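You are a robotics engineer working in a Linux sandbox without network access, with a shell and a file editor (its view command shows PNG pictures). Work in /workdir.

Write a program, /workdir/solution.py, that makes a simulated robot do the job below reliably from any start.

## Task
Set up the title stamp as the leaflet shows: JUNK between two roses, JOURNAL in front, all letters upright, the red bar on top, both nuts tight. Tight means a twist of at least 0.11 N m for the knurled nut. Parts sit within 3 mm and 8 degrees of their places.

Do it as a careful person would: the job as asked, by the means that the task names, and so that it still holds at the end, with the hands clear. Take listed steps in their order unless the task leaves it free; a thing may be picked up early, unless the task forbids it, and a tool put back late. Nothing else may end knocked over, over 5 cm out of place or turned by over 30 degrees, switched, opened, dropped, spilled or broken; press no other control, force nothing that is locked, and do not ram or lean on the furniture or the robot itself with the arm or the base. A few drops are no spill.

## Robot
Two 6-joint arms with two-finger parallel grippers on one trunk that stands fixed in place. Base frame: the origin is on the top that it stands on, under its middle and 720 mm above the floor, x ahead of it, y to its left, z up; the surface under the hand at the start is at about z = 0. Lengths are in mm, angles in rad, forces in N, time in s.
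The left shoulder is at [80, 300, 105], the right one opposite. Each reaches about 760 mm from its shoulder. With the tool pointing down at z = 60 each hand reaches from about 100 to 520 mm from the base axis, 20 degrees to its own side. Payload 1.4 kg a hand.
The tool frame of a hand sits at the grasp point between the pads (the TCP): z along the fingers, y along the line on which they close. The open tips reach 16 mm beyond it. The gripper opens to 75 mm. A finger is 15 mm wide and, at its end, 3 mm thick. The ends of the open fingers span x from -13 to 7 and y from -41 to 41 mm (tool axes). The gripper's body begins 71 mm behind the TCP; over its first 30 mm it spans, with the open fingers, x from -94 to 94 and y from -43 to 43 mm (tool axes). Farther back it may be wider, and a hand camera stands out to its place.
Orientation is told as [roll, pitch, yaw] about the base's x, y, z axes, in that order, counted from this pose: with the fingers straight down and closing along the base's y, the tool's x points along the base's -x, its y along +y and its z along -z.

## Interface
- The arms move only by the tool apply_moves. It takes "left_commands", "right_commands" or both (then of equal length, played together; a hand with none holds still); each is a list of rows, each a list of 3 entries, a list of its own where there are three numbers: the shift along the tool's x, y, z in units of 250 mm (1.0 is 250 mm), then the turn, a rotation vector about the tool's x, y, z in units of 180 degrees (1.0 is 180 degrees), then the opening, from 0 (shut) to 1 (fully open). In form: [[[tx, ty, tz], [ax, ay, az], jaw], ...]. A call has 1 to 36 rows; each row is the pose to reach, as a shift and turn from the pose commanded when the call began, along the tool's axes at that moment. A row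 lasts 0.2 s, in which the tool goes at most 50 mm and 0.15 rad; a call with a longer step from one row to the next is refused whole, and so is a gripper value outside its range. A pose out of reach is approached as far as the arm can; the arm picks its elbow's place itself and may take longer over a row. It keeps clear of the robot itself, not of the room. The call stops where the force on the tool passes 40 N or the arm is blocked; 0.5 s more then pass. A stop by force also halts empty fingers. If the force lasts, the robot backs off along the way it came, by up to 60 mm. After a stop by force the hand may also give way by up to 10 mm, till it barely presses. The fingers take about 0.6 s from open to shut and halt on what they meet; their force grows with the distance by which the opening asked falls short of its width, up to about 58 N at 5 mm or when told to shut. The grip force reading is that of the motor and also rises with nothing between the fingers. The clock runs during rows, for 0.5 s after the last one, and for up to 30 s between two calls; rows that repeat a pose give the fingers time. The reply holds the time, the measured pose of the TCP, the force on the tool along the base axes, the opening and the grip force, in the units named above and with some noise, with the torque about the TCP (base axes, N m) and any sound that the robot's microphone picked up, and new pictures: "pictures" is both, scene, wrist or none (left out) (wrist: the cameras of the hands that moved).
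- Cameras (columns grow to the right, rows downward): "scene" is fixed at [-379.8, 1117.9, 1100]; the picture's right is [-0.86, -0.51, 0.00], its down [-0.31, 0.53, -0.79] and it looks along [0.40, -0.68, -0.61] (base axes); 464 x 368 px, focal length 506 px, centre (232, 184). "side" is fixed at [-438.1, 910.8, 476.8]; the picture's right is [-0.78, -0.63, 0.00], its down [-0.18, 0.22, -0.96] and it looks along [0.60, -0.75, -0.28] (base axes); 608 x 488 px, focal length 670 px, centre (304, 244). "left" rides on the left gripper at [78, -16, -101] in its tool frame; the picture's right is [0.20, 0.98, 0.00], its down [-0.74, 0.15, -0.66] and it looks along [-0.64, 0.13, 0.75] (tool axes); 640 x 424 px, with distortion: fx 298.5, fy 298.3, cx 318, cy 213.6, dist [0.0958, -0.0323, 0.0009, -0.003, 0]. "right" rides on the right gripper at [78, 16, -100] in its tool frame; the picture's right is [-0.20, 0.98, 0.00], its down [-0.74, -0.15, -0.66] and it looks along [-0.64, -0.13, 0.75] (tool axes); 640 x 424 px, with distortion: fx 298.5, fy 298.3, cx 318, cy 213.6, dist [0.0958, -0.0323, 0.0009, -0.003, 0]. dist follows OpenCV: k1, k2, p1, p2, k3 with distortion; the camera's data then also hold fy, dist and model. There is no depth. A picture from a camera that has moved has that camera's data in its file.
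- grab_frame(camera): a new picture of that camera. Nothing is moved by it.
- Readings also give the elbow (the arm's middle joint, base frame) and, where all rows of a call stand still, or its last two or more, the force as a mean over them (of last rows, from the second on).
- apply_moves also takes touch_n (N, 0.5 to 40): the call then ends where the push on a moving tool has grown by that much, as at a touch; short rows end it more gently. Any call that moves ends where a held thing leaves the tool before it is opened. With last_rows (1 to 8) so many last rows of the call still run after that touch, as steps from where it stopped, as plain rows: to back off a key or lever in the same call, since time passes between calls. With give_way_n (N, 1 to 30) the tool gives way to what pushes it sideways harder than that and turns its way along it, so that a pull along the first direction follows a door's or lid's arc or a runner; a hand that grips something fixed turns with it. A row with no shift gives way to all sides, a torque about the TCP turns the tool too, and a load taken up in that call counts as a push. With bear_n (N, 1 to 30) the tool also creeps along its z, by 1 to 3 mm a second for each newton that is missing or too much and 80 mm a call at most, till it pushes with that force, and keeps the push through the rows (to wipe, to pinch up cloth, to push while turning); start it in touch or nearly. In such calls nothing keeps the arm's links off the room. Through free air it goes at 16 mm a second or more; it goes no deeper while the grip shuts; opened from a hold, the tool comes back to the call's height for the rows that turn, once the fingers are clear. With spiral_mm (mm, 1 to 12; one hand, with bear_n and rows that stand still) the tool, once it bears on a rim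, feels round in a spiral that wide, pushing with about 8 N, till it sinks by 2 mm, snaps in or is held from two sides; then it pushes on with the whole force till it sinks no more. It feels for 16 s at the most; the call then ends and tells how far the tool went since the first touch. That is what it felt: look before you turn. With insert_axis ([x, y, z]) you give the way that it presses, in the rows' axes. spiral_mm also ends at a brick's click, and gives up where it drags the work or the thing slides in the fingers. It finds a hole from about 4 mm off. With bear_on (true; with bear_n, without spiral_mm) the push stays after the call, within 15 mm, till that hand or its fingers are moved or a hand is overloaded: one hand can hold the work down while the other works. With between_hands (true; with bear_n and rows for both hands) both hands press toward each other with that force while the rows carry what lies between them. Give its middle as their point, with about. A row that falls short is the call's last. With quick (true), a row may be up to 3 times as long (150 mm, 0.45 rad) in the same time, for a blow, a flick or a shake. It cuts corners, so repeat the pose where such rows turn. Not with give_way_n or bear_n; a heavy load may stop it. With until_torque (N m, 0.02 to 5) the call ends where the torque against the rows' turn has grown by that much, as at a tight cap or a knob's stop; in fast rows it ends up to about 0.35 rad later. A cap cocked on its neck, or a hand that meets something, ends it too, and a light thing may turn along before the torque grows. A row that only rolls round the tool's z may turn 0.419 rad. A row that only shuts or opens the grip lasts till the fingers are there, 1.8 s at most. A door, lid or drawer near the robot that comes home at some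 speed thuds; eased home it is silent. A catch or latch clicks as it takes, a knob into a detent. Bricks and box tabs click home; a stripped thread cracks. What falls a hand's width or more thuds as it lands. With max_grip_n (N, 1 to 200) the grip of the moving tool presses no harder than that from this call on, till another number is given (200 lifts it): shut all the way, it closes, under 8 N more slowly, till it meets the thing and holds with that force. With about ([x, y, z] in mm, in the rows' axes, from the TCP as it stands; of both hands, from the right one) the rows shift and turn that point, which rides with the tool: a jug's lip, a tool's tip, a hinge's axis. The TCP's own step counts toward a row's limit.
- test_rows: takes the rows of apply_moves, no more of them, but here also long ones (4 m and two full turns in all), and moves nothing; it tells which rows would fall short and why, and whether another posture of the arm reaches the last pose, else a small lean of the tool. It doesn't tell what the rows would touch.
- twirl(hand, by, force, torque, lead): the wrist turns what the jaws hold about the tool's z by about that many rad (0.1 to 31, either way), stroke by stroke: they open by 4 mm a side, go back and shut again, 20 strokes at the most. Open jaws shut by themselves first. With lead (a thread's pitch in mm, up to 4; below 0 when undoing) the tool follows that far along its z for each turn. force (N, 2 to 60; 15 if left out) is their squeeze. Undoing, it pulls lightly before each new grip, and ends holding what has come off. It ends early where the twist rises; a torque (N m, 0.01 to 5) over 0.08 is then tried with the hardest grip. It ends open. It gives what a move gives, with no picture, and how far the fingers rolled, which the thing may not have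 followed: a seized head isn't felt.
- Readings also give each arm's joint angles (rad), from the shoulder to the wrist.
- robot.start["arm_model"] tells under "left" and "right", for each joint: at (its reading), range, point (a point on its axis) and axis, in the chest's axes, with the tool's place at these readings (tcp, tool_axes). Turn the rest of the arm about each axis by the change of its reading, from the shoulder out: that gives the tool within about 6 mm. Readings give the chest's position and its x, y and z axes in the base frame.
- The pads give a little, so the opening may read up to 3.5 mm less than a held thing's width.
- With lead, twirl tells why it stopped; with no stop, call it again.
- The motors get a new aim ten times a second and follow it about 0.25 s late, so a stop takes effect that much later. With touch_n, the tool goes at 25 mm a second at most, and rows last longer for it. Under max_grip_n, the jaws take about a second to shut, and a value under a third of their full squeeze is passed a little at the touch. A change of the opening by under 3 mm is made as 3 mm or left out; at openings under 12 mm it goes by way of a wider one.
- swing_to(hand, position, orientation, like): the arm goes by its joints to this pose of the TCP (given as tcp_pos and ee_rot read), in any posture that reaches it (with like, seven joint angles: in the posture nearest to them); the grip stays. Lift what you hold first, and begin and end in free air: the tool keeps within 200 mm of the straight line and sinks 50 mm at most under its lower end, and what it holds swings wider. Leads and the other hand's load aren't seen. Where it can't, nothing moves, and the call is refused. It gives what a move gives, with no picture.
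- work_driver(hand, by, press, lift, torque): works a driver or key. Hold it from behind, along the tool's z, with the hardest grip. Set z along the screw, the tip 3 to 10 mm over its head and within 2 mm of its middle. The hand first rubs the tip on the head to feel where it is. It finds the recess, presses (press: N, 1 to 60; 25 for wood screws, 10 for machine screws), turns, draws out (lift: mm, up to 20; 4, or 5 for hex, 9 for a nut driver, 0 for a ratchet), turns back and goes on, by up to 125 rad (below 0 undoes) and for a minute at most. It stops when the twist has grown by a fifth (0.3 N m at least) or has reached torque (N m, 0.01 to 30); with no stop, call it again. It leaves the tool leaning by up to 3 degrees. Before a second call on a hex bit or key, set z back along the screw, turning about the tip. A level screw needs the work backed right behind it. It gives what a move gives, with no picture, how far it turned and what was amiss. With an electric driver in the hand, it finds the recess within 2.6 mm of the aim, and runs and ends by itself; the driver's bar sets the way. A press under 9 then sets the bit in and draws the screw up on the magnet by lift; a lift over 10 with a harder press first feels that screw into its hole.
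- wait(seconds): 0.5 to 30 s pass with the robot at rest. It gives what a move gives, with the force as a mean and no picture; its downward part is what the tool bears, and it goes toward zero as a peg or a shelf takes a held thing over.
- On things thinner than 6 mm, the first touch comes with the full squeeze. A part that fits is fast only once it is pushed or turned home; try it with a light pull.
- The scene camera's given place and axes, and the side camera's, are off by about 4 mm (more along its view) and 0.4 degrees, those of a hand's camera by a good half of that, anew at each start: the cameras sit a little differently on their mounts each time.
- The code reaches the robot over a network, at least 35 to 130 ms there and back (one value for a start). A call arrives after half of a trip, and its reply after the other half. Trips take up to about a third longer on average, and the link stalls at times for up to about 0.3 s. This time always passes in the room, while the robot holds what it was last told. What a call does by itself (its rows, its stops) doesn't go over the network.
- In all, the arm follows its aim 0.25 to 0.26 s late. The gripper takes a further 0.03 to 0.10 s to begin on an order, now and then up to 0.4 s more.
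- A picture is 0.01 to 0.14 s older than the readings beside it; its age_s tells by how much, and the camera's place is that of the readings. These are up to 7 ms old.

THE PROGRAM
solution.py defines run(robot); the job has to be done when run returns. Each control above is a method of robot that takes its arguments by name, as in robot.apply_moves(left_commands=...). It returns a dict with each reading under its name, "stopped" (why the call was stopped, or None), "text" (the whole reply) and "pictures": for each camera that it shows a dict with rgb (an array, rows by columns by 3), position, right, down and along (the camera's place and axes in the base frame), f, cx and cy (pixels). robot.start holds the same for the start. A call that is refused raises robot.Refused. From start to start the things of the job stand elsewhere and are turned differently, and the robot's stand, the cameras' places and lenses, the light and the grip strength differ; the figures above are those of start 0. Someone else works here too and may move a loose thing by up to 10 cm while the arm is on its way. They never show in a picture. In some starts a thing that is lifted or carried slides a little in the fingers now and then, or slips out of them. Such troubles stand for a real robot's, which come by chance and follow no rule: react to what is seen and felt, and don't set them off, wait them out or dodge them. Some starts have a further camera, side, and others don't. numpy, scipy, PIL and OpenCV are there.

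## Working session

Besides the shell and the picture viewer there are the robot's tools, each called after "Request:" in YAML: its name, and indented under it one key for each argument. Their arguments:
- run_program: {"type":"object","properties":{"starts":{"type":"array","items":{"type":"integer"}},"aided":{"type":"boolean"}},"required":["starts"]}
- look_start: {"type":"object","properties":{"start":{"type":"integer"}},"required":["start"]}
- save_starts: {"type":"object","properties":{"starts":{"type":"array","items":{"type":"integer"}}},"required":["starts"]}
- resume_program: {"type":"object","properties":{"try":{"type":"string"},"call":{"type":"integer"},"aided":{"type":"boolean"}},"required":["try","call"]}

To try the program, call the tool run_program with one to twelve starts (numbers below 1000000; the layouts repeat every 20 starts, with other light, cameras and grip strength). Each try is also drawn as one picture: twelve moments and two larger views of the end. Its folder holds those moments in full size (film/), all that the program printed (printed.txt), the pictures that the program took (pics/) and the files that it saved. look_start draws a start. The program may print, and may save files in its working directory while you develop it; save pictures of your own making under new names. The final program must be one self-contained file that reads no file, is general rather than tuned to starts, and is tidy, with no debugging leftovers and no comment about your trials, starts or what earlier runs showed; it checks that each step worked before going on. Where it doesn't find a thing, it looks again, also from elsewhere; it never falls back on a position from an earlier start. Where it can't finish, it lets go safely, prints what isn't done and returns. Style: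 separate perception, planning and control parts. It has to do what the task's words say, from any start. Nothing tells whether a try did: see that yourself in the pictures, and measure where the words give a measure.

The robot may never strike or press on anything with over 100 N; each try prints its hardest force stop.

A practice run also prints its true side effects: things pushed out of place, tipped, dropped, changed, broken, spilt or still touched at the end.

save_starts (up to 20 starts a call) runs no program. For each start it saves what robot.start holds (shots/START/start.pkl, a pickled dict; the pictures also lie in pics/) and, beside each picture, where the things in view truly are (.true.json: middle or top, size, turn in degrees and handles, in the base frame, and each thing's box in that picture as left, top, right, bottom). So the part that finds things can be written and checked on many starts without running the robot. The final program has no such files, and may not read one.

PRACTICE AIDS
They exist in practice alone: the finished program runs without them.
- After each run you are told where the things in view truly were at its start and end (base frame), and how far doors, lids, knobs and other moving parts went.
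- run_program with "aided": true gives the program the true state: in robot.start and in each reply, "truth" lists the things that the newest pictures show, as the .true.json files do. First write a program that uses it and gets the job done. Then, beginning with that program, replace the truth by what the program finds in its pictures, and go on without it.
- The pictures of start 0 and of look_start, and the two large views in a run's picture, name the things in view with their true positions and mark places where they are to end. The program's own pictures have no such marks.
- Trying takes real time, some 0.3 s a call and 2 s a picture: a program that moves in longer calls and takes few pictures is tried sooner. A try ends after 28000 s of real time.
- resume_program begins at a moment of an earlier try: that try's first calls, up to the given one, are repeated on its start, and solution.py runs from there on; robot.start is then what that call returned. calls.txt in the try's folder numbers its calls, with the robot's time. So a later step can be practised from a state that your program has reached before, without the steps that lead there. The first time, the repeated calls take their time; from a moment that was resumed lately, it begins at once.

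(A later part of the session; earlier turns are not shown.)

```bash
cd /workdir && cat src/z_run.py src/q_skills.py
```

```text
# ======================================================================================
# The job
# ======================================================================================

class Job:
    """The steps of the leaflet, each checked and tried anew after a setback."""
    SURVEY = [(5, -170), (5, -270), (105, -130), (105, 0), (105, 130), (5, 170), (5, 270)]
    SEARCH = list(itertools.product((-100, -25, 50, 125), range(-315, 316, 90)))
    ALL_ROUND = (-1.1, 0.0, 1.1)
    TRIES = 7

    def __init__(self, robot):
        self.scene = Scene()
        self.hands = Hands(robot, self.scene)
        self.pockets = [Pocket(*pocket, self.scene.holder) for pocket in POCKETS]
        self.sweeps, self.tight = [(0, 0), (30, 45), (-15, -45)], set()

    # ---- Finding things and standing them up ----

    def survey(self):
        """Looks the kit over, and again from other sides while a part hasn't been seen."""
        self.hands.find_bearings()
        for roll, point in itertools.product((None, *self.ALL_ROUND[::2]), self.SURVEY):
            if roll is None or not self.scene.is_complete():
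                for view in self.hands.look_at(point, [roll]):
                    self.scene.take_in(view)

    def search(self, kind, start, is_found):
        """Looks all round one point after another, from `start` outward, till is_found() says so.

        After each sweep of the whole mat that was in vain, the next takes other points; after the last, none.
        """
        grid = [np.add(point, shift) for shift in self.sweeps[:1] for point in self.SEARCH]
        points = [start] + sorted(grid, key=lambda point: plan_distance(point, start))
        for _ in range(2 * len(points)):
            if not points or is_found():
                break
            point = points.pop(0)
            views = self.hands.look_at(point, self.ALL_ROUND)
            if len(views) < 2:
                continue
            if kind is Stamp:
                self.scene.check_stamps(views, point)
            for thing in FINDERS[kind](views, self.scene.boxes()):
                if thing.is_upright() or plan_distance(thing.middle(), point) < 35:
                    self.scene.add(thing)
                else:
                    points.insert(0, thing.middle())
        if not is_found():
            del self.sweeps[:1]

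    def find(self, thing):
        """Searches for a missing thing till it, or something else that has fallen, turns up."""
        fallen = self.scene.fallen()

        def is_found():
            return thing not in self.scene.missing or self.scene.fallen() != fallen

        self.search(type(thing), thing.middle(), is_found)
        if not is_found():
            self.scene.missing.remove(thing)

    def free(self, things):
        """Takes one of the things out into the open, upright if that can be done at once; False if none can be got."""
        for thing in things:
            plan = plan_righting(self.hands.arms, thing, SURROUNDS + self.scene.obstacles(but=thing))
            if plan:
                self.hands.transfer(plan)
                self.scene.forget(thing)
                self.find(thing)
                return True
        return False

    def restore(self):
        """Finds what has gone missing, and stands up what has fallen as far as it can be got at."""
        for _ in range(10):
            if not self.free(self.scene.fallen()):
                if not self.scene.missing:
                    return
                self.find(self.scene.missing[0])

    def bring(self, kind, suits, seats):
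        """Takes a thing that suits to the first of the seats; returns the last transfer."""
        def candidates():
            return [thing for thing in self.scene.all_of(kind) if thing.is_upright() and suits(thing)]

        self.search(kind, seats[0].goal()[:3, 3], lambda: candidates() or self.scene.fallen(kind))
        things = candidates()
        if not things:
            raise Setback("it lies where the hand can't get at it" if self.scene.fallen(kind) else "it wasn't found")
        for _ in range(3):
            plan = plan_next(self.hands.arms, self.scene, things, seats)
            if plan is None:
                self.free(things)
                break
            self.hands.transfer(plan)
            if plan.seat is seats[0]:
                return plan
            things = [plan.thing]
        raise Setback("no grasp was found for it")

    # ---- The steps ----

    def is_filled(self, pocket):
        return any(map(pocket.is_filled_by, self.scene.all_of(Stamp)))

    def set_stamp(self, pocket):
        def is_free(stamp):
            return stamp.glyph == pocket.glyph and not any(other.is_filled_by(stamp) for other in self.pockets)

        if self.is_filled(pocket):
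            return
        squatter = self.scene.near(Stamp, pocket.goal()[:3, 3], 16)
        if squatter and squatter.is_upright() and not is_free(squatter):
            plan = plan_relay(self.hands.arms, squatter, None, SURROUNDS + self.scene.obstacles(but=squatter))
            if plan is None:
                raise Setback(f"the {squatter} is in the way")
            self.hands.transfer(plan)
        later = [other for other in self.pockets if other.glyph == pocket.glyph and not self.is_filled(other)]
        plan = self.bring(Stamp, is_free, [pocket] + [other for other in later if other is not pocket])
        if not self.scene.locate(plan.thing, plan.arm.view):
            self.scene.forget(plan.thing)
        if not self.is_filled(pocket):
            raise Setback(f"the {plan.thing} doesn't sit right")

    def check_rows(self):
        """Looks at the stamps in the holder once more."""
        for y in (35, -35):
            for view in self.hands.look_at((0, y)):
                self.scene.holder.locate(view, self.scene.boxes())
                self.scene.check_stamps([view], (0, y))

    def set_bar(self):
        seat = bar_seat(self.scene.holder)

        def is_seated():
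            bar = self.scene.near(Bar, (0, 0), 10)
            if bar and not any([self.scene.locate(bar, view) for view in self.hands.look_at((-10, 0))]):
                self.scene.forget(bar)
                raise Setback("the bar isn't seen on the studs")
            return bar and seat.holds(bar, 2.2, np.radians(2.5))

        if not is_seated():
            self.bring(Bar, lambda bar: True, [seat])
            if not is_seated():
                raise Setback("the bar doesn't sit on both studs")

    def set_nut(self, y):
        def is_loose(nut):
            return all(plan_distance(nut.middle(), (0, stud_y)) > 5 for stud_y in (STUD_Y, -STUD_Y))

        nut = self.scene.near(Nut, (0, y), 5)
        if nut is None:
            others = [nut_seat(self.scene.holder, -y)] * (-y not in self.tight)
            plan = self.bring(Nut, is_loose, [nut_seat(self.scene.holder, y)] + others)
            nut = plan.thing
            if not nut.locate_on_stud(plan.arm.view, 3.5):
                self.scene.forget(nut)
                raise Setback("the nut isn't seen on its stud")
            if nut.pose[2, 3] < (NUT_STARTED_Z + NUT_DOWN_Z) / 2:
                nut.pose = level_pose(*nut.pose[:2, 3], NUT_DOWN_Z)
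                nut.pose = nut.turned_over()
        if not nut.is_upright():
            raise Setback("the nut is upside down and slides over the thread")
        self.hands.tighten(nut, y)
        self.tight.add(y)

    def persist(self, step, *arguments):
        """Does a step; returns None, or what kept it from working."""
        for _ in range(self.TRIES):
            try:
                self.restore()
                return step(*arguments)
            except Setback as setback:
                reason = str(setback)
                self.hands.stand_by()
        return reason

    def set_stamps(self):
        """Fills the back row, then the front row; returns what is still amiss."""
        reasons = {}
        for _ in range(3):
            for pocket in self.pockets:
                reasons[pocket] = self.persist(self.set_stamp, pocket)
            self.persist(self.check_rows)
            if all(map(self.is_filled, self.pockets)):
                break
        return [f"{Stamp(None, pocket.glyph)} ({reasons[pocket] or 'it does not sit right'})"
                for pocket in self.pockets if not self.is_filled(pocket)]

    def do(self):
        """Does the job; returns what isn't done."""
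        self.survey()
        amiss = self.set_stamps()
        if amiss:
            return amiss + ["the bar", "the nuts"]
        reason = self.persist(self.set_bar)
        if reason:
            return [f"the bar ({reason})", "the nuts"]
        reasons = {side: self.persist(self.set_nut, sign * STUD_Y) for side, sign in SIDES.items()}
        return [f"the {side} nut ({reason})" for side, reason in reasons.items() if reason]


def run(robot):
    job = Job(robot)
    try:
        undone = job.do()
    except (Setback, robot.Refused) as trouble:
        undone = [f"the rest of the job ({trouble})"]
        with contextlib.suppress(robot.Refused):
            job.hands.stand_by()
    with contextlib.suppress(robot.Refused):
        job.hands.use(None)
    print("Not done: " + "; ".join(undone) if undone else "The title stamp is set up.")
# ======================================================================================
# Control: taking, seating and screwing
# ======================================================================================

class Setback(Exception):
    """A step went wrong in a way that looking again and starting it anew may mend."""


class Hands:
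    """Both arms; one works while the other keeps out of its way."""
    FIRST_LOOKS = [(270, 110, -0.3), (270, 30, -0.3), (220, 110, -0.6), (330, 110, -0.3), (270, 200, -0.6)]
    STROKE, MOST_STROKES = 3.1, 24
    RUN_GRIP, RUN_TORQUE, FINAL_GRIP, FINAL_TORQUE = 15, 0.12, 30, 0.22

    def __init__(self, robot, scene):
        self.scene, self.busy = scene, None
        self.arms = [Arm(robot, side, scene) for side in SIDES]

    def find_bearings(self):
        """Has each arm measure its camera's mount and find the kit."""
        for arm in self.arms:
            sign = SIDES[arm.side]
            calibrated = arm.calibrate()
            self.use(arm)
            for x, y, yaw in self.FIRST_LOOKS:
                arm.move(tool_pose(x, sign * y, 150, sign * yaw), opening=0 if calibrated else None, look=True)
                calibrated = calibrated or arm.calibrate()
                if calibrated and arm.lock():
                    break
            else:
                raise Setback(f"the {arm.side} hand's camera doesn't find the holder")

    def use(self, arm):
        """Parks the arm that worked last, unless it is this one."""
        busy, self.busy = self.busy, None
        if busy and busy is not arm:
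            home = inverse(busy.tracker.kit) @ tool_pose(215, SIDES[busy.side] * 320, 140)
            busy.move(*plan_route(busy, home, self.scene.obstacles()))
        self.busy = arm

    def travel(self, arm, goal, opening=None):
        self.use(arm)
        if opening is not None:
            arm.opening = opening
        stopped = arm.move(*plan_route(arm, goal, self.scene.obstacles(but=arm.load)), look=True)
        self.check_hold(arm)
        if stopped:
            raise Setback(stopped)

    def look_at(self, point, rolls=(None,)):
        """Pictures of a point, taken with the wrist at each of these turns as far as that can be done."""
        views = []
        for roll in rolls:
            plan = plan_look(self.arms, point, roll)
            if plan:
                self.travel(*plan, opening=0)
                views.append(plan[0].view)
        return [view for view in views if view.fitted]

    def check_hold(self, arm):
        if arm.load and not arm.holds(arm.span):
            thing, arm.load = arm.load, None
            self.scene.forget(thing)
            raise Setback(f"the {thing} slipped out")

    def take(self, arm, thing, grasp):
        handling = HANDLING[type(thing)]

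        def miss(height):
            return np.abs(twist_to(arm.tool, raised(thing.pose @ grasp.pose, height)))

        def approach(height, tolerance, **options):
            for _ in range(4):
                if (miss(height) < (tolerance, tolerance, 2 * tolerance, 0.05, 0.05, 0.05)).all():
                    return
                arm.move(raised(thing.pose @ grasp.pose, height), fine=True, look=True, **options)
                self.scene.locate(thing, arm.view)
            if miss(height)[:3].max() > 3 * tolerance:
                raise Setback(f"the hand can't get at the {thing}")

        def sight():
            if not self.scene.locate(thing, arm.view):
                self.scene.forget(thing)
                raise Setback(f"the {thing} isn't where it was")

        def note_grip():
            arm.grip = thing.squared(inverse(arm.tool) @ thing.pose)
            thing.pose = arm.tool @ arm.grip

        self.travel(arm, raised(thing.pose @ grasp.pose, 25), opening=grasp.width + grasp.room)
        sight()
        approach(25, 3.5)
        if grasp.room < 10:
            approach(14, 1.0, touch_n=10)
        approach(0, 1.1, touch_n=10)
        before = arm.tool
        arm.move(opening=0, look=True, max_grip_n=handling.grip)
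        if not arm.holds(grasp.width):
            self.scene.forget(thing)
            raise Setback(f"the hand missed the {thing}")
        if arm.tool[2, 3] - before[2, 3] > 0.8:     # it may have lifted the thing by an unknown part of that
            arm.move(opening=grasp.width + min(handling.slack, grasp.room))
            arm.move(opening=0, look=True, max_grip_n=handling.grip)
        note_grip()
        self.scene.locate(thing, arm.view)
        note_grip()
        arm.load, arm.span = thing, grasp.width
        arm.move(raised(arm.tool, handling.lift), fine=True, step=15, look=True)
        self.review(arm)

    def review(self, arm, seat=None):
        """After a move with a load: where the load, the holder and the seat now are."""
        self.check_hold(arm)
        arm.load.follow(arm.view, arm.tool, self.scene.obstacles(but=arm.load))
        arm.grip = inverse(arm.tool) @ arm.load.pose
        for target in {self.scene.holder, seat and seat.on} - {None}:
            target.locate(arm.view, self.scene.boxes())

    def insert(self, arm, seat, index):
        """Brings the load over a seat that it has to go into or onto, and lets it in."""
        thing, marks = arm.load, HANDLING[type(arm.load)].marks
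        aside = np.zeros(3)

        def tool_at(height):
            return pose(aside + (0, 0, height)) @ seat.goal(index) @ inverse(arm.grip)

        def offsets():
            return carry(thing.pose, marks) - carry(seat.goal(index), marks) - aside

        def go(height, **options):
            arm.move(tool_at(height), fine=True, look=True, **options)
            self.review(arm, seat)

        def align(height, tolerance, **options):
            for _ in range(7):
                if np.abs(offsets()[:, :2]).max() < tolerance and np.abs(offsets()[:, 2] - height).max() < 2.5:
                    return
                go(height, **options)

        def is_in():
            return offsets()[:, 2].max() < max(seat.depth - 3, 2.0)

        self.travel(arm, tool_at(seat.height))
        self.review(arm, seat)
        for attempt, shift in enumerate(((0, 0), (0, 0), (0.9, 0), (-0.9, 0), (0, 0.9), (0, -0.9))):
            align(seat.height, 2.5)
            aside = arm.tool[:3, :2] @ shift * (1, 1, 0)
            align(seat.depth + 3, seat.play, touch_n=8)
            go(-1, touch_n=8)
            if not is_in() and attempt % 2 and offsets()[:, 2].min() < seat.depth + 3:
                arm.move(hold=10, look=True, bear_n=4, spiral_mm=3)
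                self.review(arm, seat)
            if is_in():
                break
            if offsets()[:, 2].min() > seat.depth + 5 and attempt:
                raise Setback(f"something is in the way of the {thing}")
        else:
            raise Setback(f"the {thing} won't go into its place")
        aside = np.zeros(3)
        for _ in range(2):
            if offsets()[:, 2].max() > 2.5:
                go(-1, touch_n=10)

    def set_down(self, arm, seat):
        """Lowers the load onto the mat till it touches."""
        def tool_at(height):
            return raised(seat.goal(), height) @ inverse(arm.grip)

        self.travel(arm, tool_at(seat.height))
        self.review(arm)
        arm.move(tool_at(seat.height), fine=True, look=True)
        for _ in range(3):
            before = arm.tool
            arm.move(tool_at(-7), fine=True, touch_n=7, step=5)
            if before[2, 3] - arm.tool[2, 3] < 1.5 or arm.tool[2, 3] < tool_at(1)[2, 3]:
                break
        self.check_hold(arm)

    def let_go(self, arm):
        thing, arm.load = arm.load, None
        arm.move(opening=arm.span + HANDLING[type(thing)].slack, hold=2)
        arm.move(raised(arm.tool, 28), fine=True, look=True, step=15)

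    def transfer(self, plan):
        self.take(plan.arm, plan.thing, plan.grasp)
        if plan.seat.depth:
            self.insert(plan.arm, plan.seat, plan.index)
        else:
            self.set_down(plan.arm, plan.seat)
        plan.thing.pose = plan.seat.goal(plan.index)
        self.let_go(plan.arm)

    def stand_by(self):
        """After a setback: sets down what is held, and brings the hand up."""
        arm = self.busy
        if arm is None or not arm.locked:
            return
        if arm.load is None:
            arm.move(opening=min(max(arm.width() + 8, arm.opening), FULL_OPENING), hold=2)
            arm.move(eased(arm, raised(arm.tool, max(0, 100 - arm.tool[2, 3]))), look=True, step=20)
            return
        thing, seat = arm.load, plan_set_down(arm, SURROUNDS + self.scene.obstacles(but=arm.load))
        with contextlib.suppress(Setback):
            if seat:
                self.set_down(arm, seat)
                thing.pose = seat.goal()
        if arm.load:
            self.let_go(arm)
            self.scene.forget(thing)

    def tighten(self, nut, stud_y):
        """Runs a nut that sits on its stud down, stroke by stroke, and tightens it."""
        arm = min(self.arms, key=lambda arm: plan_distance(arm.base(), (0, stud_y)))
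        opening = 2 * NUT_R + HANDLING[Nut].slack

        def tool_at(height):
            x, y, z = nut.pose[:3, 3]
            return tool_pose(x, y, z + 8 + height, arm.bearing((x, y)) + self.STROKE / 2)

        def measure():
            self.scene.holder.locate(arm.view, self.scene.boxes())
            nut.pose = level_pose(*carry(self.scene.holder.pose, (0, stud_y, 0))[:2], nut.pose[2, 3])
            if not nut.locate_on_stud(arm.view, 0.8):
                raise Setback("the nut isn't seen on its stud")

        def take_hold(force):
            for _ in range(4):
                measure()
                if (np.abs(twist_to(arm.tool, tool_at(0))[:3]) < 1.2).all():
                    break
                arm.move(tool_at(0), fine=True, look=True, touch_n=10)
            arm.move(opening=0, max_grip_n=force)
            if not arm.holds(2 * NUT_R):
                raise Setback("the hand missed the nut")

        def turn_back():
            arm.move(opening=opening)
            arm.roll(arm.roll_of(arm.tool) - self.STROKE / 2, look=True)

        self.travel(arm, tool_at(18), opening=opening)
        for count in range(self.MOST_STROKES):
            take_hold(self.RUN_GRIP)
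            if count < 2 and nut.pose[2, 3] > NUT_DOWN_Z + 4:
                stopped = arm.roll(self.STROKE, step=0.3, bear_n=3)
            else:
                stopped = arm.roll(self.STROKE, until_torque=self.RUN_TORQUE)
            nut.pose[2, 3] = max(NUT_DOWN_Z, nut.pose[2, 3] - LEAD * self.STROKE / (2 * np.pi))
            turn_back()
            if stopped and nut.pose[2, 3] < NUT_DOWN_Z + 2.5:
                take_hold(self.FINAL_GRIP)
                stopped = arm.roll(0.6, step=0.02, until_torque=self.FINAL_TORQUE)
                turn_back()
                if stopped:
                    arm.move(raised(arm.tool, 28), fine=True, look=True)
                    return
        raise Setback("the nut doesn't get tight")
```

```bash
cd /workdir && cat src/a_head.py src/m_scene.py src/n_plan.py
```

```text
"""Sets up the title stamp: thirteen stamps, the pressure bar and two knurled nuts.

The motors' readings are too rough for this work, so every wrist picture is fitted to a drawing
of the kit. That gives the hand's true pose in the kit frame, whose origin lies under the
holder's middle, with x away from the robot, y along the rows to the left and z up.
Lengths are in mm, angles in rad, and poses are 4 x 4 matrices.
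"""
import collections
import contextlib
import copy
import functools
import itertools

import cv2
import numpy as np
from scipy import ndimage
from scipy.spatial.transform import Rotation

# ======================================================================================
# The kit and the hand
# ======================================================================================

MAT_Z = 6.0
MAT_X, MAT_Y = (-95.0, 165.0), (-390.0, 390.0)
GRID_X, GRID_Y = np.arange(-84.9, 160, 20), np.arange(-379.9, 381, 20)
HOLDER_HALF, HOLDER_Z, HOLDER_PLAY = (38.0, 95.0), 22.0, 1.8
POCKET_HALF, PITCH, ROW_X = 8.4, 19.0, 21.0
STUD_Y, SHOULDER_R, SHOULDER_Z, THREAD_R, STUD_Z = 82.0, 6.5, 48.0, 3.0, 64.5
RACK_HALF, RACK_Z = (14.0, 90.0), 15.0
RACKS = [(x, y) for x in (-25.0, 35.0) for y in (220.0, -220.0)]
STAMP_HALF, STAMP_LENGTH, RUBBER_HALF, RUBBER_THICK = 7.0, 42.0, 6.3, 2.5
LABEL_Z = MAT_Z + STAMP_LENGTH
BAR_HALF, BAR_THICK, BAR_HOLE_R, BAR_RESTING_Z = (17.0, 95.0), 5.0, 3.4, 19.0
KNOB_R, NECK_R, KNOB_Z = 11.0, 7.0, (14.0, 29.0)        # heights above the bar's top
NUT_R, NUT_HOLE_R, NUT_HEIGHT = 12.0, 3.1, 11.0
PILOT, LEAD = 5.0, 1.0      # how far a nut slides onto its stud before the thread takes; the thread's pitch
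BAR_SEATED_Z = SHOULDER_Z + BAR_THICK
NUT_STARTED_Z, NUT_DOWN_Z = STUD_Z - PILOT + NUT_HEIGHT, BAR_SEATED_Z + NUT_HEIGHT
# The cleats round the holder and the bar's stands: middle, half sizes and top.
BLOCKS = ([(x, y, (4, 15), 17) for x in (43, -43) for y in (73, -73)] + [(0, y, (20, 4), 17) for y in (100, -100)]
          + [(110, y, (14, 4), 14) for y in (50, -50)])

EASEL_X, EASEL_LEAN = 180.0, 0.33       # the leaflet stands behind this, leaning back

BACK_ROW, FRONT_ROW = "*JUNK*", "JOURNAL"      # from the left; * is a rose
POCKETS = [(glyph, x, ((len(row) - 1) / 2 - i) * PITCH)
           for row, x in ((BACK_ROW, ROW_X), (FRONT_ROW, -ROW_X)) for i, glyph in enumerate(row)]

SIDES = {"left": 1, "right": -1}
FULL_OPENING = 75.0
# A finger in the tool frame: its side toward the camera, and at each z its far side and thickness.
FINGER_NEAR = 6.5
FINGER = [(16.0, -5.0, 3.0), (10.0, -10.0, 4.0), (-12.0, -30.0, 7.8), (-41.0, -57.0, 20.0), (-53.0, -94.0, 30.0),
          (-62.0, -94.0, 30.0)]

# ======================================================================================
# What is known of the loose things
# ======================================================================================

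class Scene:
    """The loose things where they were last seen, and those that have gone from there."""

    def __init__(self):
        self.holder, self.things, self.missing = Holder(), [], []

    def all_of(self, kind):
        return [thing for thing in self.things if isinstance(thing, kind)]

    def near(self, kind, point, radius):
        return next((thing for thing in self.all_of(kind) if plan_distance(thing.middle(), point) < radius), None)

    def is_complete(self):
        """Whether all the parts of the title stamp have been seen."""
        glyphs = collections.Counter(stamp.glyph for stamp in self.all_of(Stamp))
        return not collections.Counter(BACK_ROW + FRONT_ROW) - glyphs and self.all_of(Bar) and self.all_of(Nut)[1:]

    def boxes(self, but=None):
        return boxes_of(thing for thing in self.things if thing is not but)

    def obstacles(self, but=None):
        return FIXED_BOXES + self.boxes(but)

    def locate(self, thing, view):
        return thing.locate(view, self.obstacles(but=thing))

    def forget(self, thing):
        self.things.remove(thing)
        self.missing.append(thing)

    def fallen(self, kind=Thing):
        return [thing for thing in self.all_of(kind) if not thing.is_upright()]

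    def check_stamps(self, views, point):
        """Forgets the standing stamps round a point whose labels don't show where they should."""
        for stamp in self.all_of(Stamp):
            if stamp.glyph and plan_distance(stamp.middle(), point) < 45:
                label = carry(stamp.pose, 1.2 * LABEL_GRID[::5])
                clear = [view for view in views if view.sees(label, self.obstacles(but=stamp)).all()]
                if clear and not any(self.locate(stamp, view) for view in clear):
                    self.forget(stamp)

    def add(self, thing):
        """Enters a thing that has been found, and strikes off the missing one that it may be."""
        self.things.append(thing)
        alike = [other for other in self.missing if other.is_made_up_for_by(thing)]
        if alike:
            former = min(alike, key=lambda other: plan_distance(other.middle(), thing.middle()))
            self.missing.remove(former)
            thing.inherit(former)

    def take_in(self, view):
        """Enters the things that one picture shows standing as they should."""
        found = [Stamp(label.pose, label.glyph) for label in find_labels(view)] + flat_nuts(view, self.obstacles())
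        if not self.all_of(Bar):
            found += find_bars([view], self.boxes())
        for thing in found:
            if not self.near(type(thing), thing.middle(), 10):
                self.add(thing)


# ======================================================================================
# Planning: grasps and places
# ======================================================================================

CARRY_Z = LABEL_Z + 8.0         # nothing of the hand or its load travels lower than this
SURROUNDS = GROUND + [EASEL]
MOST_SLANT, MOST_ROLL = np.radians(49), 2.05
SPOTS = list(itertools.product((-70.0, 75.0, 115.0), np.arange(-330.0, 331, 30)))      # to set things down on


class Grasp:
    """The tool's pose in a thing's frame, the thing's width there, and how much wider the hand opens for it."""

    def __init__(self, place, width, room, cost):
        self.pose, self.width, self.room, self.cost = place, width, room, cost


def grasps_at(frame, width, pads, yaws, leans, rooms=(16,), yaw_cost=0.0):
    """Grasps that bring one of some points of the pads to the origin of a frame of the thing.

    Shallow grasps and those with little room cost more.
    """
    return [Grasp(frame @ tool_pose(0, 0, 0, yaw, np.radians(lean)) @ pose((-x, 0, -z)), width, room,
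                  yaw_cost * abs(np.sin(yaw)) + max(0, z - 12) ** 2 / 8 + max(0, 12 - room) / 2)
            for (x, z), yaw, lean, room in itertools.product(pads, np.arange(yaws) * 2 * np.pi / yaws, leans, rooms)]


class Handling:
    """How one kind of thing is taken and set down.

    grasps: for when it stands upright. rescue: grasps for when it has fallen.
    lying: its tilt when it lies on its side. rocking: the tilts from which it drops back upright.
    grip: the squeeze. slack: how much the hand opens to let it go. lift: how far it is raised straight up.
    marks: the points of it that have to meet their places.
    """

    def __init__(self, grasps, rescue, lying, rocking, grip, slack, lift, marks):
        self.grasps, self.rescue, self.lying, self.rocking = grasps, rescue, np.radians(lying), np.radians(rocking)
        self.grip, self.slack, self.lift, self.marks = grip, slack, lift, np.array(marks, float)


ALL_LEANS, RESCUE_PADS, RESCUE_ROOMS = range(-180, 180, 6), [(0, 11), (0, 14.5), (0, 18.5)], (12, 5)
HANDLING = {
    Stamp: Handling(
        grasps_at(pose((0, 0, -5)), 2 * STAMP_HALF, [(-2, 11), (-3.5, 11), (-5, 11)], 4, (0, 8, 16)),
        [grasp for z in (-6, -13, -21, -29, -35)
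         for grasp in grasps_at(pose((0, 0, z)), 2 * STAMP_HALF, RESCUE_PADS, 4, ALL_LEANS, RESCUE_ROOMS)]
        + grasps_at(pose(Stamp.MIDDLE) @ turned((np.pi / 2, 0, 0)), STAMP_LENGTH, RESCUE_PADS, 2, ALL_LEANS,
                    RESCUE_ROOMS),
        lying=90, rocking=(0, 3, 6, 9), grip=30, slack=6, lift=50, marks=[(0, 0, -STAMP_LENGTH)]),
    Bar: Handling(
        grasps_at(pose(Bar.MIDDLE), 2 * KNOB_R, [(-2, 7)], 8, (0, 10, 20, -10, -20), yaw_cost=8),
        grasps_at(pose(Bar.MIDDLE), 2 * KNOB_R, RESCUE_PADS[:2], 2, ALL_LEANS, RESCUE_ROOMS),
        lying=102, rocking=(0, 12, 24, 36, 48), grip=40, slack=12, lift=25,
        marks=[(0, y, -BAR_THICK) for y in (STUD_Y, -STUD_Y)]),
    Nut: Handling(
        grasps_at(pose((0, 0, -4)), 2 * NUT_R, [(0, 12)], 12, (0, 10), (14,)),
        grasps_at(pose(Nut.MIDDLE), 2 * NUT_R, RESCUE_PADS[:2] + [(0, 16)], 12, ALL_LEANS, RESCUE_ROOMS),
        lying=90, rocking=(0, 6, 12, 18), grip=30, slack=10, lift=25, marks=[(0, 0, -NUT_HEIGHT)]),
}


class Seat:
    """A place for a thing: its poses there (all equally good), given in the frame of `on` or of the kit.

    depth: how far the thing goes in below the rim. play: how far off it may be at the rim.
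    height: from how high above its place it comes straight down.
    """

    def __init__(self, place, turns=1, on=None, depth=0.0, play=2.0, height=12.0):
        self.places = [place @ level_pose(0, 0, 0, i * 2 * np.pi / turns) for i in range(turns)]
        self.on, self.depth, self.play, self.height = on, depth, play, height

    def goal(self, index=0):
        return self.places[index] if self.on is None else self.on.pose @ self.places[index]

    def holds(self, thing, shift, turn):
        """Whether the thing is in this place to within a shift and a turn."""
        misses = [twist_to(thing.pose, self.goal(index)) for index in range(len(self.places))]
        return any(np.linalg.norm(miss[:3]) < shift and np.linalg.norm(miss[3:]) < turn for miss in misses)


class Pocket(Seat):
    def __init__(self, glyph, x, y, holder):
        super().__init__(pose((x, y, LABEL_Z)), 4 if glyph == "*" else 1, holder, HOLDER_Z - MAT_Z, 0.65,
                         CARRY_Z - MAT_Z)
        self.glyph = glyph

    def is_filled_by(self, stamp):
        return stamp.glyph == self.glyph and self.holds(stamp, 2.6, np.radians(5.5))


def bar_seat(holder):
    return Seat(pose((0, 0, BAR_SEATED_Z)), 2, holder, STUD_Z - SHOULDER_Z, 0.5, 27)


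def nut_seat(holder, y):
    """The nut comes down from high enough for the stud to show under it."""
    return Seat(pose((0, 0, NUT_STARTED_Z)), 12, Stud(holder.pose @ pose((0, y, 0))), PILOT, 0.4, 32)


@functools.lru_cache
def hand_points(opening):
    """Points on the fingers and on the underside of the gripper's body, in the tool frame."""
    heights, far, thick = np.transpose(FINGER[::-1])
    fingers = [(x, sign * (opening / 2 + y), z) for z in np.arange(16, -63, -3.0) for sign in (1, -1)
               for x in np.linspace(np.interp(z, heights, far), FINGER_NEAR, 6)
               for y in (0, np.interp(z, heights, thick))]
    body = itertools.product(np.linspace(-94, 94, 25), np.linspace(-43, 43, 12), [-71])
    front = itertools.product([-94], np.linspace(-43, 43, 12), [-81, -91, -101])
    camera = itertools.product(np.linspace(55, 105, 6), np.linspace(-45, 45, 10), [-85, -105, -125])
    return np.array([*fingers, *body, *front, *camera])


def thing_points(thing, place):
    return np.concatenate([box.points() for box in thing.moved_to(place).boxes()])


def clearance(points, obstacles, enough=8.0):
    """The least distance between the points and the obstacles, or `enough` if it is more."""
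    least = enough
    low, high = points.min(0) - enough, points.max(0) + enough
    for box in obstacles:
        if (box.high > low).all() and (box.low < high).all():
            least = box.distance(points[points[:, 2] < box.top + enough]).min(initial=least)
    return least


def stance_cost(arm, tool, opening, obstacles):
    """How awkward it is for the hand to stand there; infinite where it would touch something."""
    roll, slant = abs(arm.roll_of(tool)), slant_of(tool)
    if roll > MOST_ROLL or slant > MOST_SLANT:
        return np.inf
    points = carry(tool, hand_points(opening))
    room = clearance(points, obstacles, 4.0)
    if room < 0.5:
        return np.inf
    stretch = plan_distance(tool[:3, 3], arm.base()) / 380
    cramp = max(0, 100 - np.linalg.norm(points[:, :2] - arm.base()[:2], axis=1).min()) / 25
    return 0.5 * (4 - room) ** 2 + (roll / 1.5) ** 4 + 5 * slant + stretch ** 4 + cramp ** 2


def resting(thing, spot, axes):
    """The pose with these axes in which the thing touches the mat, its middle over the spot."""
    place = pose(-axes @ thing.MIDDLE, axes)
    return pose((*spot, MAT_Z - thing_points(thing, place)[:, 2].min())) @ place


def free_places(thing, spot, axes, turns, obstacles):
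    """The poses, turned all ways round, in which the thing can rest on this spot with room round it."""
    place = resting(thing, (0, 0), axes)
    points = thing_points(thing, place)
    others = [box for box in obstacles if box.top > MAT_Z]
    moves = (level_pose(*spot, 0, i * 2 * np.pi / turns) for i in range(turns))
    return [move @ place for move in moves if clearance(carry(move, points), others, 15) >= 15]


# ======================================================================================
# Planning: transfers
# ======================================================================================

class Transfer:
    """One way for one arm to take a thing to a seat."""

    def __init__(self, cost, arm, thing, grasp, seat, index=0):
        self.cost, self.arm, self.thing, self.grasp, self.seat, self.index = cost, arm, thing, grasp, seat, index

    def is_in_reach(self):
        pick, put = self.thing.pose @ self.grasp.pose, self.seat.goal(self.index) @ self.grasp.pose
        tools = raised(put, self.seat.height), raised(pick, HANDLING[type(self.thing)].lift), put, pick
        return all(map(self.arm.reaches, tools)) and all(map(self.arm.clears_body, (put, pick)))


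def pick_cost(arm, thing, grasp, obstacles):
    return grasp.cost + stance_cost(arm, thing.pose @ grasp.pose, grasp.width + grasp.room, obstacles)


def put_cost(arm, thing, grasp, place, obstacles):
    openings = grasp.width, grasp.width + HANDLING[type(thing)].slack
    return max(stance_cost(arm, place @ grasp.pose, opening, obstacles) for opening in openings)


def plan_transfer(arms, thing, seat, obstacles):
    """The best way to take an upright thing to the seat without setting it down in between, or None."""
    options = []
    for arm, grasp in itertools.product(arms, HANDLING[type(thing)].grasps):
        cost = pick_cost(arm, thing, grasp, obstacles)
        for index in range(len(seat.places) if cost < np.inf else 0):
            total = cost + put_cost(arm, thing, grasp, seat.goal(index), obstacles)
            options.append(Transfer(total, arm, thing, grasp, seat, index))
    options = sorted((option for option in options if option.cost < np.inf), key=lambda option: option.cost)
    return next((option for option in options if option.is_in_reach()), None)


def plan_relay(arms, thing, seat, obstacles):
    """A way to set an upright thing on the mat so that it can then be taken to the seat, if one is given."""
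    def detour(spot):
        way = plan_distance(thing.middle(), spot) + (plan_distance(seat.goal()[:3, 3], spot) if seat else 0)
        return way + 3 * max(plan_distance(arm.base(), spot) for arm in arms)

    spots = (free_places(thing, spot, np.eye(3), 4, obstacles) for spot in sorted(SPOTS, key=detour))
    for places in itertools.islice(filter(None, spots), 12):
        options = []
        for place in places:
            first = plan_transfer(arms, thing, Seat(place), obstacles)
            second = first and seat and plan_transfer(arms, thing.moved_to(place), seat, obstacles)
            if first and (second or not seat):
                first.cost += second.cost + 4 if second else 0
                options.append(first)
        if options:
            return min(options, key=lambda option: option.cost)
    return None


def plan_next(arms, scene, things, seats):
    """The next move toward filling the first seat, from things that would all do for all the seats."""
    def best(thing, seat):
        obstacles = SURROUNDS + scene.obstacles(but=thing)
        return plan_transfer(arms, thing, seat, obstacles) or plan_relay(arms, thing, seat, obstacles)

    plans = [[best(thing, seat) for thing in things] for seat in seats[:len(things)]]
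    choices = [[row[i] for row, i in zip(plans, order)]
               for order in itertools.permutations(range(len(things)), len(plans))]
    choices = [choice for choice in choices if choice and choice[0]]
    return min(choices, key=lambda choice: sum(plan.cost if plan else 99 for plan in choice), default=[None])[0]


def rescue_moves(arms, thing, tilt, rocking, obstacles):
    """Ways to take a fallen thing and set it on the mat at this tilt, give or take the rocking; best first.

    The hand's closing line is level when it lets go, and the thing is tilted about that line.
    """
    options = []
    for grasp in HANDLING[type(thing)].rescue:
        slant, closing = slant_of(thing.pose @ grasp.pose), grasp.pose[:3, 1]
        lengthwise = abs(closing[2]) > 0.5
        if slant > MOST_SLANT or (lengthwise and not tilt):
            continue
        axes = np.eye(3)[:2] if lengthwise else [closing]
        for axis, way, extra in itertools.product(axes, (1, -1), {*rocking, *-np.array(rocking)}):
            attitude = rotation(axis * way * (tilt + extra))
            put_slant = slant_of(attitude @ grasp.pose[:3, :3])
            if put_slant < MOST_SLANT and (tilt or way > 0) and not (lengthwise and extra):
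                cost = grasp.cost + 2 * lengthwise + 8 * (slant ** 2 + put_slant ** 2)
                options.append((cost + 5 * (extra / max(rocking[-1], 0.1)) ** 2, grasp, attitude))
    picks = []
    for cost, grasp, attitude in sorted(options, key=lambda option: option[0]):
        tool = resting(thing, (0, 0), attitude) @ grasp.pose
        if carry(tool, hand_points(grasp.width))[:, 2].min() > MAT_Z + 1.5:
            costs = [(cost + pick_cost(arm, thing, grasp, obstacles), arm) for arm in arms]
            picks += [(total, arm, grasp, attitude) for total, arm in costs
                      if total < np.inf and arm.reaches(raised(thing.pose @ grasp.pose, HANDLING[type(thing)].lift))]
        if len(picks) > 30:
            break
    for cost, arm, grasp, attitude in sorted(picks, key=lambda pick: pick[0])[:5]:
        bench = (115, 260 * SIDES[arm.side])
        for spot in sorted(SPOTS, key=lambda spot: plan_distance(spot, bench))[:10]:
            moves = [Transfer(cost + put_cost(arm, thing, grasp, place, obstacles), arm, thing, grasp, Seat(place))
                     for place in free_places(thing, spot, attitude, 12, obstacles)]
            yield from (move for move in sorted(moves, key=lambda move: move.cost)
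                        if move.cost < np.inf and move.is_in_reach())


def plan_righting(arms, thing, obstacles):
    """The next move toward standing a fallen thing up, or None.

    The hand takes it leaning one way and sets it down leaning the other, which makes a quarter
    turn at the most. Where there is no room for that, it first lays it in the open.
    """
    handling = HANDLING[type(thing)]

    def stand_up(fallen):
        return next(rescue_moves(arms, fallen, 0, handling.rocking, obstacles), None)

    def lay(fallen, tilt, rocking, then):
        moves = itertools.islice(rescue_moves(arms, fallen, tilt, rocking, obstacles), 40)
        return next((move for move in moves if then(fallen.moved_to(move.seat.goal()))), None)

    def lay_on_side(fallen):
        return lay(fallen, handling.lying, np.radians((0, 3, 6, 9)), stand_up)

    if tilt_of(thing.pose) > np.radians(150):
        return lay_on_side(thing) or lay(thing, np.pi, (0,), lay_on_side)
    return stand_up(thing) or lay_on_side(thing)


def plan_set_down(arm, obstacles):
    """A free place nearby for what the hand holds, upright or else as it is held; None if there is none."""
    spots = sorted(SPOTS, key=lambda spot: plan_distance(spot, arm.tool[:3, 3]))
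    for axes, spot in itertools.product((np.eye(3), arm.load.pose[:3, :3]), spots[:25]):
        for place in free_places(arm.load, spot, axes, 8, obstacles):
            tool = place @ inverse(arm.grip)
            if (stance_cost(arm, tool, round(arm.width() + 12), obstacles) < 6 + 5 * slant_of(tool)
                    and arm.reaches(raised(tool, 12)) and arm.clears_body(tool)):
                return Seat(place)
    return None


# ======================================================================================
# Planning: routes and places to look from
# ======================================================================================

def eased(arm, tool):
    """The pose, with the hand leant away from its arm as far as it takes to reach it."""
    bearing = arm.bearing(tool[:3, 3])
    for lean in np.arange(0, 0.6, 0.05):
        leant = nudged(tool, np.r_[0, 0, 0, lean * np.sin(bearing), -lean * np.cos(bearing), 0])
        if arm.reaches(leant):
            return leant
    return tool


def plan_route(arm, goal, obstacles):
    """Waypoints that lead up, across and down to the goal, clear of everything."""
    points = hand_points(round(max(arm.opening, arm.width())))
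    if arm.load:
        points = np.concatenate([points, thing_points(arm.load, arm.grip)])
    for floor in np.arange(CARRY_Z, CARRY_Z + 70, 6):
        ends = [eased(arm, raised(tool, max(0, floor - carry(tool, points)[:, 2].min()))) for tool in (arm.tool, goal)]
        if all(clearance(carry(tool, points), obstacles) > 6 for tool in [ends[0]] + arm.between(*ends, 8)):
            break
    way = [end for end, near in zip(ends, (arm.tool, goal)) if np.linalg.norm(twist_to(end, near)[:3]) > 2]
    return way + [goal]


def plan_look(arms, point, roll=None):
    """The arm and the pose from which to look at a point, with the wrist turned by `roll` or as suits."""
    arm = min(arms, key=lambda arm: plan_distance(arm.base(), point))
    bearing = arm.bearing(point)
    yaw = np.clip(0, bearing - 1.0, bearing + 1.0) if roll is None else bearing + roll
    for ahead in np.arange(0, 130, 20):
        tool = eased(arm, tool_pose(point[0] + ahead - 5 * np.cos(yaw), point[1] - 5 * np.sin(yaw), 130, yaw))
        if plan_distance(tool[:3, 3], arm.base()) > 150 and arm.reaches(tool) and arm.clears_body(tool):
            return arm, tool
    return None
```

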